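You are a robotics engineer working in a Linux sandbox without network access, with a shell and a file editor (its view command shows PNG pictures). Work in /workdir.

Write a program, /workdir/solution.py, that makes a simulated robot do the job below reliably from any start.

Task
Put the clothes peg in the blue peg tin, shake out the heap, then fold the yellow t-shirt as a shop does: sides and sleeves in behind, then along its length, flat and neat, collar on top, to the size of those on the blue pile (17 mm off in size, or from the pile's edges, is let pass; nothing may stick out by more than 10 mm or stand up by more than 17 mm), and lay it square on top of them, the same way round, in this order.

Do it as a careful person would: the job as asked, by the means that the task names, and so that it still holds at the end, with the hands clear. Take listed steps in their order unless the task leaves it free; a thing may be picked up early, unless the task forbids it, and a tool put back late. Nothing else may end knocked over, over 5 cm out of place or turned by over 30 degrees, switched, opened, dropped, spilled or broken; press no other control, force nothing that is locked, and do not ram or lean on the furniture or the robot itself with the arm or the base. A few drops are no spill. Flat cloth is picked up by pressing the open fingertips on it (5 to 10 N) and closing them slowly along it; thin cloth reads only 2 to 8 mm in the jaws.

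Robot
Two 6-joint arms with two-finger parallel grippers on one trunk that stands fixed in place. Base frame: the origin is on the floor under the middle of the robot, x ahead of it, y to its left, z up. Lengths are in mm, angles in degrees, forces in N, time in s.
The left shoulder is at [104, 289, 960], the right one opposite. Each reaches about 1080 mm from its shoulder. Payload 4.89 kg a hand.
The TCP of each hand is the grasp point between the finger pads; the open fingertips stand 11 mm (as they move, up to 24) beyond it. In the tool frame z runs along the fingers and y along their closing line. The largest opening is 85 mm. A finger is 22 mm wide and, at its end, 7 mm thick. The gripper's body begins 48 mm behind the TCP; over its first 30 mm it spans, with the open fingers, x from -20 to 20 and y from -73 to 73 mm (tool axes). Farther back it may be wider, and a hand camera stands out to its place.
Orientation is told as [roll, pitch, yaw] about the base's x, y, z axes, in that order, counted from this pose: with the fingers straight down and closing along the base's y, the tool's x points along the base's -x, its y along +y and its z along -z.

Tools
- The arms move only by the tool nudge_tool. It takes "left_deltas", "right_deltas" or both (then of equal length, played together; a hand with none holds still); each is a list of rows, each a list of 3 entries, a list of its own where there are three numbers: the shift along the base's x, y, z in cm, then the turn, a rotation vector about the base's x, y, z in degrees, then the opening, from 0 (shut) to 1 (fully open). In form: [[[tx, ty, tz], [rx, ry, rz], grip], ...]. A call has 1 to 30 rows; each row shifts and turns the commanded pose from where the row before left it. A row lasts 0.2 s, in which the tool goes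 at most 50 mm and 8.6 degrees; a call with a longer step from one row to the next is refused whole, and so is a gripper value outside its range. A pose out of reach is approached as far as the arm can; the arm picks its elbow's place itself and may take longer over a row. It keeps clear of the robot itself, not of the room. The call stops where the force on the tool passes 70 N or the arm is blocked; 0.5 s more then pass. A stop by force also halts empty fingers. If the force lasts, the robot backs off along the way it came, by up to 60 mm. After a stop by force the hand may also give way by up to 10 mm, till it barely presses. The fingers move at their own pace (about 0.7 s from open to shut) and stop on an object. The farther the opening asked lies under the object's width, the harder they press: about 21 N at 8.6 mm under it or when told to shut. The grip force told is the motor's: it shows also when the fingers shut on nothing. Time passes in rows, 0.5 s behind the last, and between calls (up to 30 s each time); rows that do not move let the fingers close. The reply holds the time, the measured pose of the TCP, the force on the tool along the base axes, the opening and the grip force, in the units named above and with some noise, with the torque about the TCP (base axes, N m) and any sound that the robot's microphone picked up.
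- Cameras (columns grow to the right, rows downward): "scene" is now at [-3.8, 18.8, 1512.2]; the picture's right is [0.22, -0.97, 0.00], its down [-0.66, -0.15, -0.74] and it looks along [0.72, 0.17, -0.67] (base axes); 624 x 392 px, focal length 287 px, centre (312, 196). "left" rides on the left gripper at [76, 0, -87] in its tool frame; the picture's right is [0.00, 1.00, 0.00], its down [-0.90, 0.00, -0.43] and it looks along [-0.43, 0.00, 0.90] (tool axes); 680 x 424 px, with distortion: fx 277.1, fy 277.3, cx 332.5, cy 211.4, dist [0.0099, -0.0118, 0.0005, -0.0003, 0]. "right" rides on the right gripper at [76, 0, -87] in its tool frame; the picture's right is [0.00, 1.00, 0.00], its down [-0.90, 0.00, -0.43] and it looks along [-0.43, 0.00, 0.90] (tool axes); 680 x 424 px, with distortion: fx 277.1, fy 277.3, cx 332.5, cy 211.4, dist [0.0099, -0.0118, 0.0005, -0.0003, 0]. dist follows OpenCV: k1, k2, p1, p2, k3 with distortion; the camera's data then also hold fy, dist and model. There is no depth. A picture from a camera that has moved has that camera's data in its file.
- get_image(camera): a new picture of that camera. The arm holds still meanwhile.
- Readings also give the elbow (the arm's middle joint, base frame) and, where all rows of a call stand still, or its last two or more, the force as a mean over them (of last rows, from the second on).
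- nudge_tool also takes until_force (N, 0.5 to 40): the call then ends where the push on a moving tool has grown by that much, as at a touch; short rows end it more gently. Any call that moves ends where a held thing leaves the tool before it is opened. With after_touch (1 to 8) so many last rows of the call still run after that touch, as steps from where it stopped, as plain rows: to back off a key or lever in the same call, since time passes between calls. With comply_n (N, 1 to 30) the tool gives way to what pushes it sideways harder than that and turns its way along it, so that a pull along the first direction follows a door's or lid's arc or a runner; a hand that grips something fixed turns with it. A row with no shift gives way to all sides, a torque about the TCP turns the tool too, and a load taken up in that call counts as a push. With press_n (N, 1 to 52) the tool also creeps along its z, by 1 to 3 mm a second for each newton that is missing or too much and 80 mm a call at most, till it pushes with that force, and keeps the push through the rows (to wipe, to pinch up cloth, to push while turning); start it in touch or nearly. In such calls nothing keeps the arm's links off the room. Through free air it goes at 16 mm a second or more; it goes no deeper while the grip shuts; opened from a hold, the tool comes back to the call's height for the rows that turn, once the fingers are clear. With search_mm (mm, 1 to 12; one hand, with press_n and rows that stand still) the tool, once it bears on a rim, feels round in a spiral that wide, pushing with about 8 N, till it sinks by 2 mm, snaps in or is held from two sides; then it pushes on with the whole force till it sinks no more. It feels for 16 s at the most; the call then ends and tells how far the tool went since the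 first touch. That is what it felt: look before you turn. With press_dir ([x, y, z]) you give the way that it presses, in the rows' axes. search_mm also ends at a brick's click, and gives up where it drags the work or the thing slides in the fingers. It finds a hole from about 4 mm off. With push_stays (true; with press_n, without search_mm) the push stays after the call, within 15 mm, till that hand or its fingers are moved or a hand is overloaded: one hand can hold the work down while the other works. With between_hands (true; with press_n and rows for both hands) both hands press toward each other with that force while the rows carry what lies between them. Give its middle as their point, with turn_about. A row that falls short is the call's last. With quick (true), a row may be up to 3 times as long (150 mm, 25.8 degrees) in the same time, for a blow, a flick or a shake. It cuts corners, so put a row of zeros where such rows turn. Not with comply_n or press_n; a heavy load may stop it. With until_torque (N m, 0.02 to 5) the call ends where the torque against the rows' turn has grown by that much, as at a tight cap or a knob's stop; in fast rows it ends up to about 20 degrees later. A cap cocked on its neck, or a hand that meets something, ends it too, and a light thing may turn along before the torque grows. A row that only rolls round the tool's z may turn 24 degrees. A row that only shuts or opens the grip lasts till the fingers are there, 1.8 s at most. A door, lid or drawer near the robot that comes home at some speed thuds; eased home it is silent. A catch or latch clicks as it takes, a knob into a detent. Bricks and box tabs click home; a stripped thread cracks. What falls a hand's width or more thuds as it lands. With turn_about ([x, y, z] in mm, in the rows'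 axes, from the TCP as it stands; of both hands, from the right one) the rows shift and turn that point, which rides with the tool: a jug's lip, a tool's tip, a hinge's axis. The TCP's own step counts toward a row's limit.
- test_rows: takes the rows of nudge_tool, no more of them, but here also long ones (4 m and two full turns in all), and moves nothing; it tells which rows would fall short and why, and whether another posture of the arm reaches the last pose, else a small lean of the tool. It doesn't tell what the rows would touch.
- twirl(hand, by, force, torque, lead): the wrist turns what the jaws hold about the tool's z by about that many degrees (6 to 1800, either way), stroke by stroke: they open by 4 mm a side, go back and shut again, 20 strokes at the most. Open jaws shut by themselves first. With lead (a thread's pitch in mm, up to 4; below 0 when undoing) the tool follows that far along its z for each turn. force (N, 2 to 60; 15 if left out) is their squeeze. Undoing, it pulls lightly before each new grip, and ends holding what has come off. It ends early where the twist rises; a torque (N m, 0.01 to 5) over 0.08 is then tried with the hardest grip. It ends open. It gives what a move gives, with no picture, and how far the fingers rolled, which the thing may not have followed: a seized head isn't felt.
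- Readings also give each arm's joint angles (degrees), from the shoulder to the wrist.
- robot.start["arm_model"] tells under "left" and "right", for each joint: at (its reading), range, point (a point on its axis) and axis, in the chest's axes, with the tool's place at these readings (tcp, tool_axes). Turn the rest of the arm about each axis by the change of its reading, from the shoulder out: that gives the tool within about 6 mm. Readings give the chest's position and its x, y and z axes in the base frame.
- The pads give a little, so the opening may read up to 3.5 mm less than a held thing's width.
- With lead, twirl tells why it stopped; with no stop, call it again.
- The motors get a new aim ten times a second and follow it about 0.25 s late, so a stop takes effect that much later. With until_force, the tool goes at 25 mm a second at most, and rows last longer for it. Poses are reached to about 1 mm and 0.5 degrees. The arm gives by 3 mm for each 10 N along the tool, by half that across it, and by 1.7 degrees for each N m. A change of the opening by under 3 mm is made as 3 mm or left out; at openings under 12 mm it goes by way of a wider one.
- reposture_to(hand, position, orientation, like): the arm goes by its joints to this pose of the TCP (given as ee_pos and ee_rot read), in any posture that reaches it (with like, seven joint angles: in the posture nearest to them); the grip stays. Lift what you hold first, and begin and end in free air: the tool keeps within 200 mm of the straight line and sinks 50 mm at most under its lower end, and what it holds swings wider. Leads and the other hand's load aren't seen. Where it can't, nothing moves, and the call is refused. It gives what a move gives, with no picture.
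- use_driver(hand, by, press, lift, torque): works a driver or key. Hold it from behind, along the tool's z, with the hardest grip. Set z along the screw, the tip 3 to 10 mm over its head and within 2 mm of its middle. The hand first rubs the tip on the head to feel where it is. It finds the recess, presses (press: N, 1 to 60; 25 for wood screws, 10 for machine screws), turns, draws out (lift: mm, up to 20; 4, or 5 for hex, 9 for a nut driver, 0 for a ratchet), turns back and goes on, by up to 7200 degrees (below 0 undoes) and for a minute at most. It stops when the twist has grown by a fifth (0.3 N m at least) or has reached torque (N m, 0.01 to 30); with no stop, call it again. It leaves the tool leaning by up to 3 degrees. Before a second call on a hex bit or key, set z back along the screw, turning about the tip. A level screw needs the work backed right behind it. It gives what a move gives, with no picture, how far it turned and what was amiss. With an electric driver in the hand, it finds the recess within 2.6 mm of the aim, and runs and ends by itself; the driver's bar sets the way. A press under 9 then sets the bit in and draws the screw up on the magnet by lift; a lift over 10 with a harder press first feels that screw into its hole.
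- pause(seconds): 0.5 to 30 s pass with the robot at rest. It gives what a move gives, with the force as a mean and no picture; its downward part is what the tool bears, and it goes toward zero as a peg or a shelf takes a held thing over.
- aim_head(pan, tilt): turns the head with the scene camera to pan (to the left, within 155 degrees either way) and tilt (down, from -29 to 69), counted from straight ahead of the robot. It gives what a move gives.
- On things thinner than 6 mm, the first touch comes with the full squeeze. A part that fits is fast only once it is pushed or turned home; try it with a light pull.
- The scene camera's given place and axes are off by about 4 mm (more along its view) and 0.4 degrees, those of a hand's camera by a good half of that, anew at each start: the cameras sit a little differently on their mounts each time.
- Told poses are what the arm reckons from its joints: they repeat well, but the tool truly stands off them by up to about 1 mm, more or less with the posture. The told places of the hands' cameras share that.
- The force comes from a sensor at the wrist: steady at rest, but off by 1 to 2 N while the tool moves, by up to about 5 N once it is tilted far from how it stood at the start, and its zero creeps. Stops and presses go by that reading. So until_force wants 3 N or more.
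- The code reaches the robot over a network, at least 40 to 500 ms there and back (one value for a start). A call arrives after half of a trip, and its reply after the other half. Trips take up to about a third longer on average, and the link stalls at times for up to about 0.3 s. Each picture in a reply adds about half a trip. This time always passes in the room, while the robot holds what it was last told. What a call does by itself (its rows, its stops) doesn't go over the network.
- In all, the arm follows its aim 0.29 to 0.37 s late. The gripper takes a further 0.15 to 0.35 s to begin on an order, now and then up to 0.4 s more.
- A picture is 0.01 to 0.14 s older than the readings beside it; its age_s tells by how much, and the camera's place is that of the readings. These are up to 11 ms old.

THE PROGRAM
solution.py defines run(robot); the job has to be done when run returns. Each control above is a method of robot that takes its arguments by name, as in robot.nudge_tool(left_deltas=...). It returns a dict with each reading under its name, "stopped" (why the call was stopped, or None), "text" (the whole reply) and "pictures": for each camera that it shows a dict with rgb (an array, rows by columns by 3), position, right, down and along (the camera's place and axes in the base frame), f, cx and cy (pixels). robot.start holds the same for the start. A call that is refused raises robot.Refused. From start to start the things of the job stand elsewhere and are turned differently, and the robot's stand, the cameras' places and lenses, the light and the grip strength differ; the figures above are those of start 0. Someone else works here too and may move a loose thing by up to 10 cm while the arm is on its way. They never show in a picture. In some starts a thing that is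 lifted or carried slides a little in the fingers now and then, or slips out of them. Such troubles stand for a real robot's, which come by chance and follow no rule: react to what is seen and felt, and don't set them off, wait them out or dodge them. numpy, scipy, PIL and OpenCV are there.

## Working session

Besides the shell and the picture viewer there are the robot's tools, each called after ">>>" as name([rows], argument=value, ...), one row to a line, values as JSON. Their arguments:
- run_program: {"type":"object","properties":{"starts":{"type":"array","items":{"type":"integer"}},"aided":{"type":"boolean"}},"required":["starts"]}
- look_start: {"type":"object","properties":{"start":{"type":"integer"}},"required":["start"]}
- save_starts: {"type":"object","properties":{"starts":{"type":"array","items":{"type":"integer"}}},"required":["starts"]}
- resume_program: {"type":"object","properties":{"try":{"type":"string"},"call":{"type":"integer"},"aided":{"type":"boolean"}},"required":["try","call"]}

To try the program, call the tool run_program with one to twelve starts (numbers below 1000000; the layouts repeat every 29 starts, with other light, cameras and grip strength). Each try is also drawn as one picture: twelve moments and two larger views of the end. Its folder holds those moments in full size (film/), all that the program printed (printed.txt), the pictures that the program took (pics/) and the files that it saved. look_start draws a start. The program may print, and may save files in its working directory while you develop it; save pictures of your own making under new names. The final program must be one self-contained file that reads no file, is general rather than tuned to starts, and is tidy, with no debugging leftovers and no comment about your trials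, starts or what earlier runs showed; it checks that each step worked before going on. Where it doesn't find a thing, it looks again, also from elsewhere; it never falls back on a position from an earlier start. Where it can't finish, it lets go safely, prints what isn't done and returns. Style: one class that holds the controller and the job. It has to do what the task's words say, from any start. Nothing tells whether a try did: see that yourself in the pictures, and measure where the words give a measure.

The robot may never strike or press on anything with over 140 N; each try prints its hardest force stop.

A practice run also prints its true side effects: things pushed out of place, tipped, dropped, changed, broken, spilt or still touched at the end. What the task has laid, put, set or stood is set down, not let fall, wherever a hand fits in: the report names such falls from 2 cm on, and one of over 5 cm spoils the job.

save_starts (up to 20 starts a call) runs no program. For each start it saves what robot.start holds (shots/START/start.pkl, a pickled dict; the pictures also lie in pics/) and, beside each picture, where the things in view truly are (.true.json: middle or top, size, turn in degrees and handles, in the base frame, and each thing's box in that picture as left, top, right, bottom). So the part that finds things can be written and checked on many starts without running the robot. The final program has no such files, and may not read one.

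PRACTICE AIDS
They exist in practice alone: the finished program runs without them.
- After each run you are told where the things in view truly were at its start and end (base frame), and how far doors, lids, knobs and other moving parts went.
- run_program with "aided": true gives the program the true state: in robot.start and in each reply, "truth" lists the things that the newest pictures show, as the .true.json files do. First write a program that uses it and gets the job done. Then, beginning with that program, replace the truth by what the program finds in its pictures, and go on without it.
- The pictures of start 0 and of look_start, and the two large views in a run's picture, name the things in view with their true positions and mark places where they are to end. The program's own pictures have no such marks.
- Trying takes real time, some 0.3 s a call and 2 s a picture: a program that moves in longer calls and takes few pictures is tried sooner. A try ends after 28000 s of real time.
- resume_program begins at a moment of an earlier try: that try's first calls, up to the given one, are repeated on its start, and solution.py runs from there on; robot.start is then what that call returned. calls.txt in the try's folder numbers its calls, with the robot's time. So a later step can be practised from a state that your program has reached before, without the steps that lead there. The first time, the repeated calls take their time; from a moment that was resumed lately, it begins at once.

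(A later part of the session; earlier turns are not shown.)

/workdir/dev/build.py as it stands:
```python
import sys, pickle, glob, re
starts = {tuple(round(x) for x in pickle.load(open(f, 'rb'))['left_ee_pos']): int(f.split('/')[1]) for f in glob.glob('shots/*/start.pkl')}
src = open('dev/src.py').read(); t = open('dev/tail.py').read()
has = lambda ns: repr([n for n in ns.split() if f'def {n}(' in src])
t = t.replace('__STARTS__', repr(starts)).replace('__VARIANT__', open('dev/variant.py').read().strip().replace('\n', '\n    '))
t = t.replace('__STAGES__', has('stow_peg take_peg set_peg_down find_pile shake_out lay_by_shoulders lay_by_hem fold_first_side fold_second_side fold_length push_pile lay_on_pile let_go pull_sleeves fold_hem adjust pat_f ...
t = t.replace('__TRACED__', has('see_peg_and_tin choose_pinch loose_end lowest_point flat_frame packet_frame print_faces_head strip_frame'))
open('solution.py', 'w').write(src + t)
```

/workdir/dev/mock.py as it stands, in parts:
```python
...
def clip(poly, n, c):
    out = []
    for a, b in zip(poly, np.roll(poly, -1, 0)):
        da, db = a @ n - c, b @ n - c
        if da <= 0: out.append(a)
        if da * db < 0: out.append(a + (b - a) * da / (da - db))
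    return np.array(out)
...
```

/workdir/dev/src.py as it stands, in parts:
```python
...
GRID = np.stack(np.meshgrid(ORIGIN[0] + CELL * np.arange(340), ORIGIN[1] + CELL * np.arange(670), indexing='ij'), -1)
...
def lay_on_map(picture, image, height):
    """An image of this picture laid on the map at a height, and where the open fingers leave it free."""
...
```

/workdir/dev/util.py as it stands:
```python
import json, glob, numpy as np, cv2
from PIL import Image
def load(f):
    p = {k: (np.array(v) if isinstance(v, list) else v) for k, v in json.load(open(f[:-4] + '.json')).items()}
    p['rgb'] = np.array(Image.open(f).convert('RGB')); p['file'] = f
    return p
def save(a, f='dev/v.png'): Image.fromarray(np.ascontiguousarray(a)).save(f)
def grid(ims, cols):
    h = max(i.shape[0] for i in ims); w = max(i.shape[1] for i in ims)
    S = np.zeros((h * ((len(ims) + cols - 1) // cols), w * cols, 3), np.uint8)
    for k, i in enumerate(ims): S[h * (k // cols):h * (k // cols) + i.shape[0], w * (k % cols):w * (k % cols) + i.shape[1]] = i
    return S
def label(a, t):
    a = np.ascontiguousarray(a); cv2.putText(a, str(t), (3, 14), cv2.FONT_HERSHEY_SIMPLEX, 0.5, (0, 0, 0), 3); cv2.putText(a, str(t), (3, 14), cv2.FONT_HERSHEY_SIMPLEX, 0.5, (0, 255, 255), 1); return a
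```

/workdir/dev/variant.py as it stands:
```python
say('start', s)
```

View /workdir/dev/v.png

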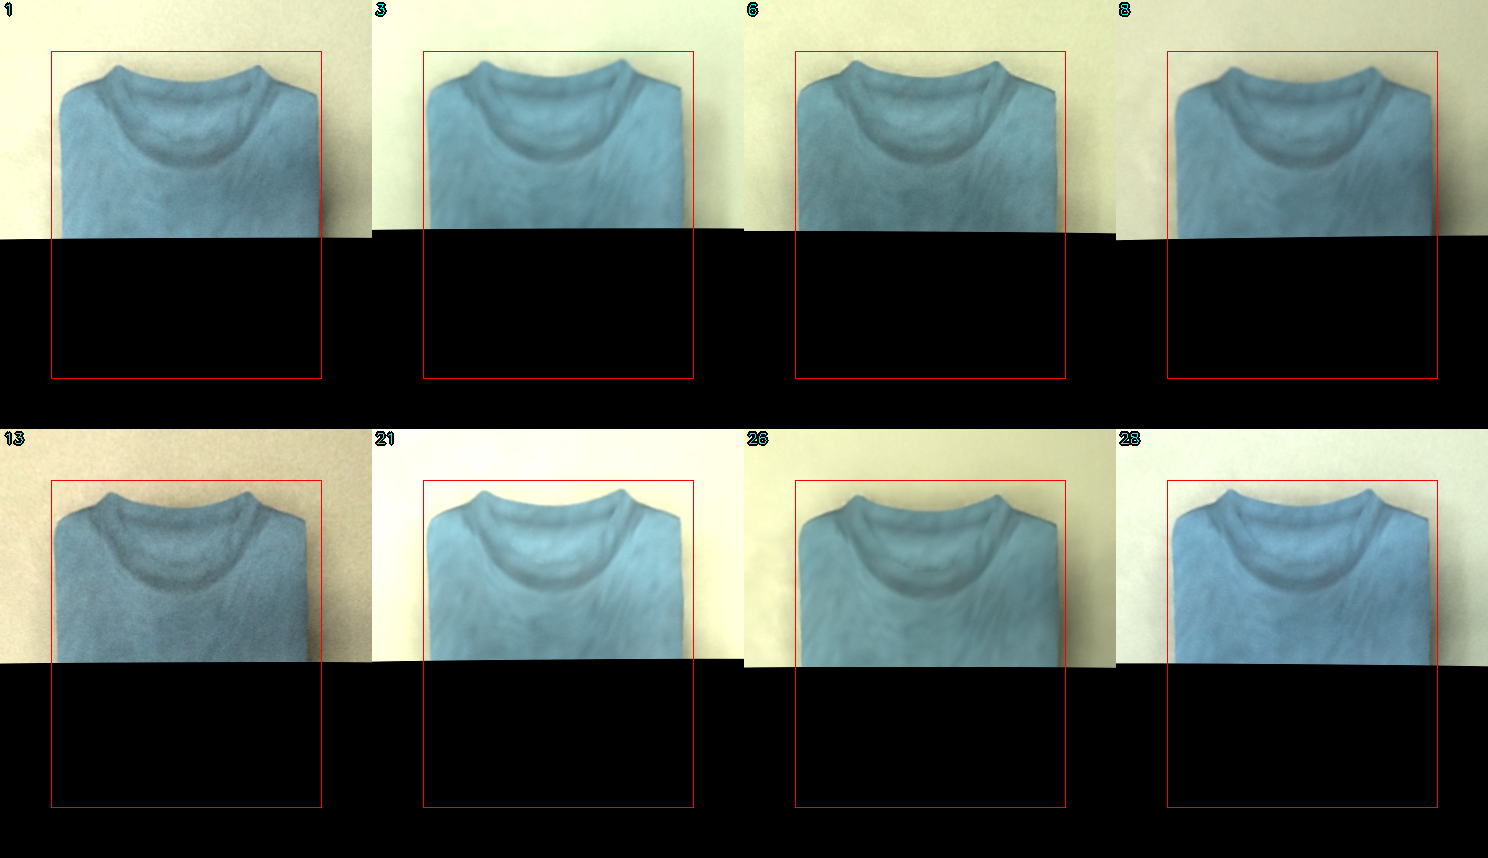

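```bash
cd /workdir; cat > dev/t15.py <<'EOF'
import sys, json, glob, pickle; sys.path.insert(0,'dev')
from src import *
from util import *
for run in sorted(glob.glob('runs/013_start*') + glob.glob('runs/012_start*')):
    for f in sorted(glob.glob(run + '/pics/*right.png')):
        p = load(f)
        if abs(p['position'][0] - 573) < 15 and p['position'][2] > 1180 and abs(p['position'][1] - 30) < 20:
            colours, seen = lay_on_map(p, p['rgb'], 740.)
            on = seen & (GRID[..., 0] > 660)
            unlike = np.abs(np.log((colours + 8) / (np.median(colours[on], 0) + 8))).sum(-1)
            band = (np.abs(GRID[0, :, 1] + 60) < 300)
            prof = np.median(unlike[:80, band], 1)
            step = (prof[:-2] - prof[2:]) * seen[:78, band].all(1)
            i = np.argmax(step); w = step[i-2:i+3].clip(0)
            halves = [np.argmax((lambda q: (q[:-2] - q[2:]) * seen[:78, band].all(1))(np.median(unlike[:80, np.abs(GRID[0,:,1] - c) < 80], 1))) * 2 + 502 for c in (-280, 380)]
            print(run, round(float(GRID[i-1:i+4, 0, 0] @ w / w.sum()), 1), step[i].round(2), halves); break
EOF
python dev/t15.py
```

```text
runs/012_start0 593.2 3.8 [np.int64(596), np.int64(592)]
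runs/012_start1 585.8 4.21 [np.int64(588), np.int64(584)]
runs/012_start12 588.5 4.43 [np.int64(590), np.int64(590)]
runs/012_start14 586.4 4.18 [np.int64(590), np.int64(586)]
runs/012_start16 589.7 4.55 [np.int64(590), np.int64(590)]
runs/012_start2 588.6 3.92 [np.int64(590), np.int64(588)]
runs/012_start3 590.5 3.8 [np.int64(592), np.int64(590)]
runs/012_start4 589.8 5.11 [np.int64(592), np.int64(590)]
runs/012_start5 587.9 4.48 [np.int64(590), np.int64(586)]
runs/012_start7 586.2 4.56 [np.int64(586), np.int64(588)]
runs/012_start8 585.5 3.64 [np.int64(586), np.int64(586)]
runs/012_start9 588.2 4.48 [np.int64(590), np.int64(586)]
runs/013_start0 593.0 3.72 [np.int64(596), np.int64(592)]
runs/013_start1 586.0 4.66 [np.int64(588), np.int64(584)]
runs/013_start11 588.1 3.77 [np.int64(590), np.int64(588)]
runs/013_start12 588.3 4.56 [np.int64(590), np.int64(588)]
runs/013_start15 590.5 4.46 [np.int64(592), np.int64(592)]
runs/013_start2 589.0 3.75 [np.int64(590), np.int64(590)]
runs/013_start3 590.1 3.64 [np.int64(592), np.int64(590)]
runs/013_start4 589.9 5.19 [np.int64(592), np.int64(590)]
runs/013_start5 588.0 4.7 [np.int64(590), np.int64(586)]
runs/013_start7 586.3 4.47 [np.int64(586), np.int64(588)]
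runs/013_start8 585.5 3.5 [np.int64(586), np.int64(586)]
runs/013_start9 588.3 4.21 [np.int64(590), np.int64(586)]
```

```bash
cd /workdir; ls; ls dev; wc -l dev/src.py dev/tail.py dev/build.py dev/mock.py
```

```text
__pycache__
dev
pics
runs
shots
solution.py
start0
base.py
build.py
col.py
crop.py
dry.py
e1.py
e2.py
e3.py
e4.py
e5.py
last_e5.py
lg.sh
list.py
looks.py
mock.py
p1.py
sc0.png
sc1.png
sc2.png
sc3.png
seq.py
sheet.py
src.py
src_v1.py
src_v2.py
src_v3.py
src_v4.py
t1.py
t10.py
t11.py
t12.py
t13.py
t14.py
t15.py
t2.py
t3.py
t4.py
t5.py
t6.py
t7.py
t8.py
t9.py
tail.py
util.py
v.png
variant.py
x1.py
x2.py
x3.py
x4.py
x5.py
x6.py
xb.py
xdry.py
  938 dev/src.py
   77 dev/tail.py
    8 dev/build.py
  119 dev/mock.py
 1142 total
```

```bash
cd /workdir; sed -n 1,420p dev/src.py
```

```text
"""Put the peg in its tin, shake out the t-shirt, fold it as a shop does and lay it on the pile.

Lengths are in mm and angles in degrees. A hand's pose is six numbers: the place of its shut
fingertips, its yaw, and the horizontal vector by which it leans from the vertical. A place on the
shirt is (u, v): u sideways from its middle, v down from the corners of its neck.
"""
import cv2
import numpy as np
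from scipy import ndimage
from scipy.spatial.transform import Rotation

HANDS = ('left', 'right')
SIDE = {'left': 1, 'right': -1}
OTHER = {'left': 'right', 'right': 'left'}
DOWN = np.diag([-1., 1., -1.])
UP = np.array([0., 0., 1.])
TIP = 24.                 # shut fingertips beyond the TCP
SPAN = 85.                # largest opening
REACH_MARGIN = 20.
ARM_GAP = 14.
NEAR_EDGE = 606.          # least x at which a pinch has the table under it
LEAN_STEPS = np.array([(0, 0, 0, 0, x, y) for x in (0, -1, 1) for y in (0, -1, 1)], float)

# The map of the table top that the pictures are laid on.
CELL = 2.
ORIGIN = np.array([500., -640.])
GRID = np.stack(np.meshgrid(ORIGIN[0] + CELL * np.arange(340), ORIGIN[1] + CELL * np.arange(670), indexing='ij'), -1)

# Half the outline of the spread shirt, from the middle of the neck round to the hem.
NECK, SHOULDER, CUFF_TOP, CUFF_LOW, ARMPIT, HEM = np.array(
    [(52, 0), (137, 42), (251, 113), (196, 197), (157, 182), (154, 430)], float)
HALF_OUTLINE = np.array([(0, 15), (28, 11), NECK, (62, 9), SHOULDER, CUFF_TOP, CUFF_LOW, ARMPIT, HEM])
OUTLINE = np.vstack([HALF_OUTLINE, HALF_OUTLINE[:0:-1] * (-1, 1)])
PRINT = np.array([6., 137.])
WIDTH, LENGTH = 189., 229.      # of a folded shirt
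OVERHANG = 54.                  # of the collar beyond the table's edge, where it is gripped


def unit(vector):
    vector = np.asarray(vector, float)
    return vector / max(np.linalg.norm(vector), 1e-9)


def heading(angle):
    return np.array([np.cos(np.radians(angle)), np.sin(np.radians(angle))])


def angle_of(vector):
    return float(np.degrees(np.arctan2(vector[1], vector[0])))


def wrap(angle):
    return (angle + 180) % 360 - 180


def tool_axes(poses):
    """The tool's axes, as columns, for each pose."""
    poses = np.atleast_2d(poses)
    zero = np.zeros(len(poses))
    lean = Rotation.from_rotvec(np.c_[-poses[:, 5], poses[:, 4], zero], degrees=True)
    return (lean * Rotation.from_rotvec(np.c_[zero, zero, poses[:, 3]], degrees=True)).as_matrix() @ DOWN


def to_table(frame, uv):
    """Shirt places on the table; a frame is the neck's place and the way that the collar points."""
    return frame[:2] + np.asarray(uv, float) @ np.array([heading(frame[2] + 90), -heading(frame[2])])


def to_shirt(frame, xy):
    return (np.asarray(xy, float) - frame[:2]) @ np.array([heading(frame[2] + 90), -heading(frame[2])]).T


def sample(image, xy):
    """A map's values at places on the table."""
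    index = (np.asarray(xy, float) - ORIGIN) / CELL
    values = ndimage.map_coordinates(image.astype(np.float32), index.reshape(-1, 2).T, order=1, mode='nearest')
    return values.reshape(index.shape[:-1])


def project(picture, points):
    """Pixel columns and rows of points in the base frame."""
    rays = np.asarray(points, float) - picture['position']
    depth = np.maximum(rays @ picture['along'], 1e-3)
    x, y = rays @ picture['right'] / depth, rays @ picture['down'] / depth
    if 'dist' in picture:
        k1, k2, p1, p2, k3 = picture['dist']
        r2 = np.minimum(x * x + y * y, 2.5)
        scale = 1 + r2 * (k1 + r2 * (k2 + r2 * k3))
        x, y = (x * scale + 2 * p1 * x * y + p2 * (r2 + 2 * x * x),
                y * scale + p1 * (r2 + 2 * y * y) + 2 * p2 * x * y)
    return picture['cx'] + picture['f'] * x, picture['cy'] + picture.get('fy', picture['f']) * y


def lay_on_map(picture, image, height):
    """An image of this picture laid on the map at a height, and where the open fingers leave it free."""
    column, row = project(picture, np.dstack([GRID, np.full(GRID.shape[:2], height)]))
    seen = (column > 1) & (column < image.shape[1] - 2) & (row > 1) & (row < image.shape[0] - 2)
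    x, y = np.abs(column - picture['cx']) / picture['f'], (row - picture['cy']) / picture['f']
    seen &= ~((y > 0.12) & (x > 0.30) & (x < 0.56 + 1.45 * np.maximum(y - 0.2, 0)) | (y > 0.56))
    return cv2.remap(image.astype(np.float32), column.astype(np.float32), row.astype(np.float32), cv2.INTER_LINEAR), seen


def shirt_masks(picture):
    """The pixels of the shirt, and those of the green print on its front."""
    red, green, blue = np.moveaxis(cv2.GaussianBlur(picture['rgb'], (0, 0), 0.7).astype(np.float32) + 1, -1, 0)
    yellow = (blue < 0.5 * red) & (green > 0.58 * red) & (green < 0.97 * red) & (red > 25) & (blue < 0.6 * green)
    leafy = (green > 0.97 * red) & (blue < 0.68 * green) & (green > 18)
    mask = cv2.morphologyEx((yellow | leafy & (green > 1.2 * red)).astype(np.uint8), cv2.MORPH_OPEN, np.ones((2, 2), np.uint8))
    mask = cv2.morphologyEx(mask, cv2.MORPH_CLOSE, np.ones((3, 3), np.uint8))
    count, labels = cv2.connectedComponents(mask)
    area = np.bincount(labels[yellow], minlength=count)
    area[0] = 0
    mask = np.isin(labels, np.flatnonzero(area > max(40, 0.15 * area.max())))
    holes, count = ndimage.label(ndimage.binary_fill_holes(mask) & ~mask)
    for hole in range(1, count + 1):
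        inside = holes == hole
        if inside.sum() < 30 or np.median(green[inside] / red[inside]) > 1.3 or leafy[inside].mean() > 0.5:
            mask |= inside
    return mask, mask & (green > 1.1 * red)


def largest(mask):
    labels, count = ndimage.label(mask)
    return labels == 1 + np.argmax(np.bincount(labels.ravel())[1:]) if count else mask


def signed_distance(mask):
    """Distance from a map's edge, below zero inside."""
    mask = mask.astype(np.uint8)
    outside = cv2.distanceTransform(1 - mask, cv2.DIST_L2, cv2.DIST_MASK_PRECISE)
    inside = cv2.distanceTransform(mask, cv2.DIST_L2, cv2.DIST_MASK_PRECISE)
    return CELL * (outside - inside + mask - 0.5)


def rim(polygon, step=6.):
    """Points along a polygon, with their outward normals."""
    points, normals = [], []
    for start, end in zip(polygon, np.roll(polygon, -1, 0)):
        count = max(1, round(np.linalg.norm(end - start) / step))
        along = unit(end - start)
        points.append(start + (np.arange(count)[:, None] + 0.5) / count * (end - start))
        normals.append(np.tile([along[1], -along[0]], (count, 1)))
    return np.concatenate(points), np.concatenate(normals)


RIM, RIM_NORMALS = rim(OUTLINE)
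COLLAR_WEIGHTS = (RIM[:, 1] < 100) * np.select([np.abs(RIM[:, 0]) < 75, np.abs(RIM[:, 0]) < 150], [2.5, 1.], 0.5)
SHOULDER_WEIGHTS = COLLAR_WEIGHTS * (np.abs(RIM[:, 0]) < 135)


def refine_frame(distance, frame, weights):
    """Move the outline onto the map's edge; gives the frame and the share of the outline that fits."""
    points, normals, weights = RIM[weights > 0], RIM_NORMALS[weights > 0], weights[weights > 0]
    for scale in (14, 10, 8, 6, 4, 4, 3):
        places = to_table(frame, points)
        outward = to_table(frame, normals) - frame[:2]
        miss = sample(distance, places)
        arm = places - places.mean(0)
        slopes = np.c_[outward, arm[:, 0] * outward[:, 1] - arm[:, 1] * outward[:, 0]]
        trust = weights / (1 + (miss / scale) ** 2) ** 2
        step = np.linalg.solve(slopes.T @ (trust[:, None] * slopes) + np.diag([.3, .3, 3e3]), -slopes.T @ (trust * miss))
        lever = frame[:2] - places.mean(0)
        frame = frame + [step[0] - step[2] * lever[1], step[1] + step[2] * lever[0], np.degrees(step[2])]
    miss = sample(distance, to_table(frame, points))
    return frame, float(weights @ np.exp(-(miss / 4.5) ** 2) / weights.sum())


def find_frame(mask, weights):
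    """Search the whole map for the weighted part of the outline; gives the best frame and its score."""
    points, normals, share = RIM[weights > 0], RIM_NORMALS[weights > 0], weights[weights > 0] / weights.sum()
    chest = np.array([(u, v) for u in range(-120, 121, 20) for v in (55, 75)], float)
    probes = np.concatenate([points - 6 * normals, points + 6 * normals, points + 14 * normals, chest])
    votes = np.concatenate([share, -share / 2, -share / 2, np.full(len(chest), 0.5 / len(chest))])
    coarse = cv2.resize(mask.astype(np.float32), None, fx=0.5, fy=0.5, interpolation=cv2.INTER_AREA)
    cells = np.argwhere(coarse > 0)
    low, high = cells.min(0), cells.max(0) + 1
    coarse = np.pad(coarse[low[0]:high[0], low[1]:high[1]], 15)
    middle, guesses = points.mean(0), []
    for angle in range(-180, 180, 4):
        turned = np.array([0., 0., angle])
        offsets = np.round(to_table(turned, probes - middle) / (2 * CELL)).astype(int)
        radius = np.abs(offsets).max()
        kernel = np.zeros((2 * radius + 1, 2 * radius + 1), np.float32)
        np.add.at(kernel, tuple((offsets + radius).T), votes)
        response = cv2.filter2D(coarse, -1, kernel, borderType=cv2.BORDER_CONSTANT)
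        best = np.unravel_index(response.argmax(), response.shape)
        place = ORIGIN + CELL / 2 + 2 * CELL * (low - 15 + best) - to_table(turned, middle)
        guesses.append((response[best], np.array([*place, angle])))
    distance, found = signed_distance(mask), []
    for _, guess in sorted(guesses, key=lambda entry: -entry[0])[:8]:
        frame, score = refine_frame(distance, guess, weights)
        found.append((frame, score * float(sample(mask, to_table(frame, chest)).mean())))
    return max(found, key=lambda entry: entry[1])


def find_hem(mask):
    """The corners of the edge that looks most like the hem, anticlockwise round the cloth, and its misfit."""
    smooth = cv2.resize(cv2.GaussianBlur(mask.astype(np.float32), (0, 0), 0.8), None, fx=2, fy=2) > 0.5
    border = max(cv2.findContours(smooth.astype(np.uint8), cv2.RETR_EXTERNAL, cv2.CHAIN_APPROX_NONE)[0], key=len)
    border = ndimage.gaussian_filter1d(ORIGIN + CELL / 2 * (border[:, 0, ::-1] - 0.5), 2, axis=0, mode='wrap')
    run = np.cumsum(np.linalg.norm(border - np.roll(border, 1, 0), axis=1))
    border = np.c_[tuple(np.interp(np.arange(0, run[-1], 2.), run, column) for column in border.T)]
    before, after = border - np.roll(border, 12, 0), np.roll(border, -12, 0) - border
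    bend = wrap(np.degrees(np.arctan2(after[:, 1], after[:, 0]) - np.arctan2(before[:, 1], before[:, 0])))
    corners = np.flatnonzero((bend > 40) & (bend == ndimage.maximum_filter1d(bend, 15, mode='wrap')))
    best = None, np.inf
    for first in corners:
        ahead = np.roll(border, -first, 0)
        for count in (corners - first) % len(border):
            chord = np.linalg.norm(ahead[count] - ahead[0])
            if not 200 < chord < 335 or 2 * count > 1.3 * chord or len(border) < count + 100:
                continue
            local = to_shirt(np.array([*ahead[0], angle_of(ahead[count] - ahead[0]) - 90]), ahead)
            skews = np.abs(local[-40:, 0]).mean(), np.abs(local[count:count + 40, 0] - chord).mean()
            misfit = local[:count, 1].std() + min(skews) / 4 + max(skews) / 16 + abs(chord - 2 * HEM[0]) / 22
            if misfit < best[1]:
                best = ahead[[0, count]], float(misfit)
    return best


def edge_along(mask, start, way, reach):
    """How far from a place on the cloth its edge lies in a direction."""
    steps = np.arange(0., reach, 0.5)
    outside = sample(mask, start + steps[:, None] * way) < 0.5
    return float(steps[np.argmax(outside)]) if outside.any() else float(reach)


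def within_corner(mask, corner):
    """The place for a pinch in a corner of the cloth."""
    return corner + 27 * unit(GRID[mask & (np.linalg.norm(GRID - corner, axis=-1) < 45)].mean(0) - corner)


def box_of(mask):
    """Middle, width, length and direction of the length of the least rectangle round a map."""
    middle, size, angle = cv2.minAreaRect(GRID[mask].astype(np.float32))
    if size[0] > size[1]:
        return np.array(middle), size[1] + CELL / 2, size[0] + CELL / 2, angle
    return np.array(middle), size[0] + CELL / 2, size[1] + CELL / 2, angle + 90


class ShirtFolder:
    """The controller of both arms and the job that they do."""

    HANG = np.array([780., 80., 1390.])      # where one hand holds up the shirt
    PINCH_GRIP = 0.4

    def __init__(self, robot):
        self.robot = robot
        self.reading = robot.start
        chest = np.array(robot.start['chest position'], float)
        self.base = {hand: chest + robot.start['arm_model'][hand]['point'][0] for hand in HANDS}
        self.pose = {hand: self.measured(hand, 0.) for hand in HANDS}
        self.grip = {hand: min(1., round(self.opening(hand) / SPAN, 1)) for hand in HANDS}
        self.holding = set()
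        self.table, self.edge = 740., 598.
        self.pile = None
        self.tried = []

    # ------------------------------------------------------------------ the arms

    def opening(self, hand):
        return self.reading[hand + '_opening']

    def force(self, hand):
        return np.array(self.reading[hand + '_wrist_force'], float)

    def measured(self, hand, near_yaw):
        """The hand's pose as the newest reading tells it."""
        axes = Rotation.from_euler('xyz', self.reading[hand + '_ee_rot'], degrees=True).as_matrix() @ DOWN
        lean = -unit(axes[:2, 2]) * np.degrees(np.arccos(np.clip(-axes[2, 2], -1, 1)))
        upright = Rotation.from_rotvec([lean[1], -lean[0], 0], degrees=True).as_matrix() @ axes
        yaw = near_yaw + wrap(angle_of(upright[:2, 1]) - 90 - near_yaw)
        return np.array([*(self.reading[hand + '_ee_pos'] + TIP * axes[:, 2]), yaw, *lean])

    def balls(self, hand, poses, grip):
        """Centres and radii of balls that cover fingers (the first four), hand, wrist, elbow and forearm, and the spare reach."""
        poses = np.atleast_2d(poses)
        axes = tool_axes(poses)
        outer = poses[:, :3] - (TIP + 242) * axes[:, :, 2] - self.base[hand]
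        radius = np.maximum(np.hypot(outer[:, 0], outer[:, 1]), 135)
        swivel = np.arctan2(outer[:, 1], outer[:, 0]) + SIDE[hand] * np.arcsin(134 / radius)
        across = np.c_[-np.sin(swivel), np.cos(swivel), 0 * swivel]
        link = np.cross(axes[:, :, 2], across)
        link /= np.linalg.norm(link, axis=1, keepdims=True)
        inner = outer - 100 * link
        end = inner + SIDE[hand] * 134 * across
        length = np.linalg.norm(end, axis=1, keepdims=True)
        bend = np.arccos(np.clip((392 ** 2 + length ** 2 - 425 ** 2) / (2 * 392 * length), -1, 1))
        forearm = (np.cross(end, across) * np.sin(bend) - end * np.cos(bend)) / length
        elbow = inner + 392 * forearm
        wrist = (np.degrees(np.arctan2((np.cross(forearm, link) * across).sum(1), (forearm * link).sum(1))) + 40) % 360 - 40
        arm = np.stack([(outer + inner) / 2, inner, (inner + end) / 2, elbow] + [end + back * forearm for back in (0, 80, 160, 240)], 1)
        half = grip * SPAN / 2
        fingers = [(0, side * (half + out), -back, 13) for out, back in ((2, 12), (12, 45)) for side in (1, -1)]
        knuckles = [(0, side * (28 + 0.55 * half), -87, 22) for side in (1, -1)]
        housing = [(76, 0, -111, 28), (0, 0, -120, 42), (0, 0, -165, 42), (0, 0, -215, 46), (0, 0, -266, 46), (0, 0, -295, 46)]
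        tool = np.array(fingers + knuckles + housing, float)
        centres = np.concatenate([poses[:, None, :3] + np.einsum('mij,nj->mni', axes, tool[:, :3]), arm + self.base[hand]], 1)
        return centres, np.append(tool[:, 3], (52, 65, 58, 100, 58, 54, 54, 54)), np.minimum(817 - length[:, 0], 4 * wrist)

    def clearance(self, poses, grips):
        """The gap between the arms for pairs of poses."""
        (left, left_radii, _), (right, right_radii, _) = (self.balls(hand, poses[hand], grips[hand]) for hand in HANDS)
        gaps = np.linalg.norm(left[:, :, None] - right[:, None], axis=-1) - left_radii[:, None] - right_radii
        return gaps.min((1, 2))

    def homeward(self, hand, place):
        return unit(self.base[hand][:2] - place[:2])

    def eased(self, wishes, bends, grips):
        """Poses near the wished ones, leaned until they are in reach, off the table and apart; None if there are none."""
        poses = {hand: np.append(wishes[hand][:4], wishes[hand][4:] + bends[hand]) for hand in wishes}
        for size in (8., 2.):
            for _ in range(20):
                trials, costs, faults, balls = {}, {}, {}, {}
                for hand in HANDS:
                    trials[hand] = poses[hand] + size * LEAN_STEPS if hand in poses else self.pose[hand][None]
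                    balls[hand], radii, spare = self.balls(hand, trials[hand], grips[hand])
                    lowest = (balls[hand][:, 4:, 2] - radii[4:] + 200 * (balls[hand][:, 4:, 0] + radii[4:] < self.edge)).min(1) - self.table
                    faults[hand] = (hand in poses) * (np.maximum(REACH_MARGIN - spare, 0) + np.maximum(14 - lowest, 0))
                    costs[hand] = ((trials[hand] - wishes.get(hand, trials[hand]))[:, 4:] ** 2).sum(1) / 150
                gaps = np.linalg.norm(balls['left'][:, None, :, None] - balls['right'][None, :, None], axis=-1) - radii - radii[:, None]
                fault = faults['left'][:, None] + faults['right'] + np.maximum(ARM_GAP - gaps.min((2, 3)), 0)
                best = np.unravel_index(np.argmin(costs['left'][:, None] + costs['right'] + 5 * fault), fault.shape)
                poses = {hand: trials[hand][index] for hand, index in zip(HANDS, best) if hand in poses}
                if not any(best):
                    break
        return poses if fault[best] < 6 else None

    def plan(self, ways, step):
        """Poses and grips, row by row, through waypoints that give any of at, by, yaw, lean and grip.

        A lean is a vector, or a number of degrees toward the arm's base.
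        """
        wishes = {hand: self.pose[hand] for hand in ways}
        poses = {hand: [self.pose[hand]] for hand in ways}
        grips = {hand: [self.grip[hand]] for hand in ways}
        for stage in zip(*ways.values()):
            goals, count, grip = {}, 1, dict(self.grip)
            for hand, way in zip(ways, stage):
                goal = goals[hand] = wishes[hand].copy()
                goal[:3] = np.add(way.get('at', goal[:3]), way.get('by', 0.))
                goal[3] = way.get('yaw', goal[3])
                lean = way.get('lean', goal[4:])
                goal[4:] = lean * self.homeward(hand, goal) if np.isscalar(lean) else lean
                grip[hand] = way.get('grip', grips[hand][-1])
                change = goal - wishes[hand]
                count = max(count, int(np.ceil(max(np.linalg.norm(change[:3]) / step, np.linalg.norm(change[3:]) / 7.6))))
            starts = wishes
            for share in np.linspace(0, 1, count + 1)[1:]:
                bends = {hand: (poses[hand][-1] - wishes[hand])[4:] for hand in ways}
                wishes = {hand: starts[hand] + share * (goals[hand] - starts[hand]) for hand in ways}
                row = wishes
                if any(self.balls(hand, row[hand], 0.)[2] < REACH_MARGIN for hand in ways) or self.clearance({**self.pose, **row}, grip) < ARM_GAP:
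                    row = self.eased(wishes, bends, grip)
                if row is None:
                    raise RuntimeError('a place is out of reach')
                parts = max(int(max(np.linalg.norm(shift) / 49.5, np.linalg.norm(turn) / 8.4)) + 1
                            for shift, turn in (self.steps([poses[hand][-1], row[hand]]) for hand in ways))
                for hand in ways:
                    poses[hand] += list(np.linspace(poses[hand][-1], row[hand], parts + 1)[1:])
                    grips[hand] += [grip[hand]] * parts
        return {hand: np.array(poses[hand]) for hand in ways}, grips

    @staticmethod
    def steps(poses):
        """The shifts of the TCP and the turns between successive poses."""
        poses = np.array(poses)
        axes = tool_axes(poses)
        turns = Rotation.from_matrix(axes[1:] @ axes[:-1].transpose(0, 2, 1)).as_rotvec(degrees=True)
        return np.diff(poses[:, :3] - TIP * axes[:, :, 2], axis=0), turns

    def send(self, poses, grips, **options):
        """Play planned rows. Gives False where a touch that was asked for ended them."""
        total = len(next(iter(poses.values()))) - 1
        for first in range(0, total, 30):
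            last = min(first + 30, total)
            rows = {}
            for hand in poses:
                shifts, turns = self.steps(poses[hand][first:last + 1])
                rows[hand + '_deltas'] = [[(shift / 10).tolist(), turn.tolist(), float(grip)]
                                          for shift, turn, grip in zip(shifts, turns, grips[hand][first + 1:])]
            self.reading = self.robot.nudge_tool(**rows, **options)
            cut = bool(self.reading['stopped']) or 'out of reach' in self.reading['text']
            for hand in poses:
                self.pose[hand] = poses[hand][last].copy()
                found = self.measured(hand, self.pose[hand][3])
                if cut or np.linalg.norm(found[:3] - self.pose[hand][:3]) > 12:
                    self.pose[hand] = found
                elif 'press_n' in options:
                    self.pose[hand][:3] = found[:3] - 0.3 * options['press_n'] * UP
                if not cut:
                    self.grip[hand] = grips[hand][last]
                if self.grip[hand] > 0:
                    self.holding.discard(hand)
            if any(self.opening(hand) < 0.8 for hand in self.holding):
                raise RuntimeError('something slipped out of the fingers')
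            if cut and ('until_force' in options or 'quick' in options):
                return False
            if cut:
                raise RuntimeError('a move was cut short: %s' % (self.reading['stopped'] or 'out of reach'))
        return True

    def move(self, ways, step=48., **options):
        return self.send(*self.plan(ways, step), **options)

    def flick(self, hands, shifts):
        """Quick rows of shifts: across the line between the hands, outward along it, and up."""
        path = np.cumsum([(0, 0, 0)] + shifts, 0)
        angle = self.held_line()[1]
        poses = {hand: self.pose[hand] + np.c_[path[:, :2] @ [heading(angle - 90), SIDE[hand] * heading(angle)], path[:, 2], 0 * path]
                 for hand in hands}
        self.send(poses, {hand: [self.grip[hand]] * len(path) for hand in hands}, quick=True)

    def travel(self, goals, before=(), after=()):
        """Take empty hands to their goals, one after the other where they would meet on the way."""
        options = [{hand: [goal] for hand, goal in goals.items()}]
        if len(goals) == 2:
            options += [{first: [goals[first], {}], OTHER[first]: [{}, goals[OTHER[first]]]} for first in HANDS]
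        for option in options:
```

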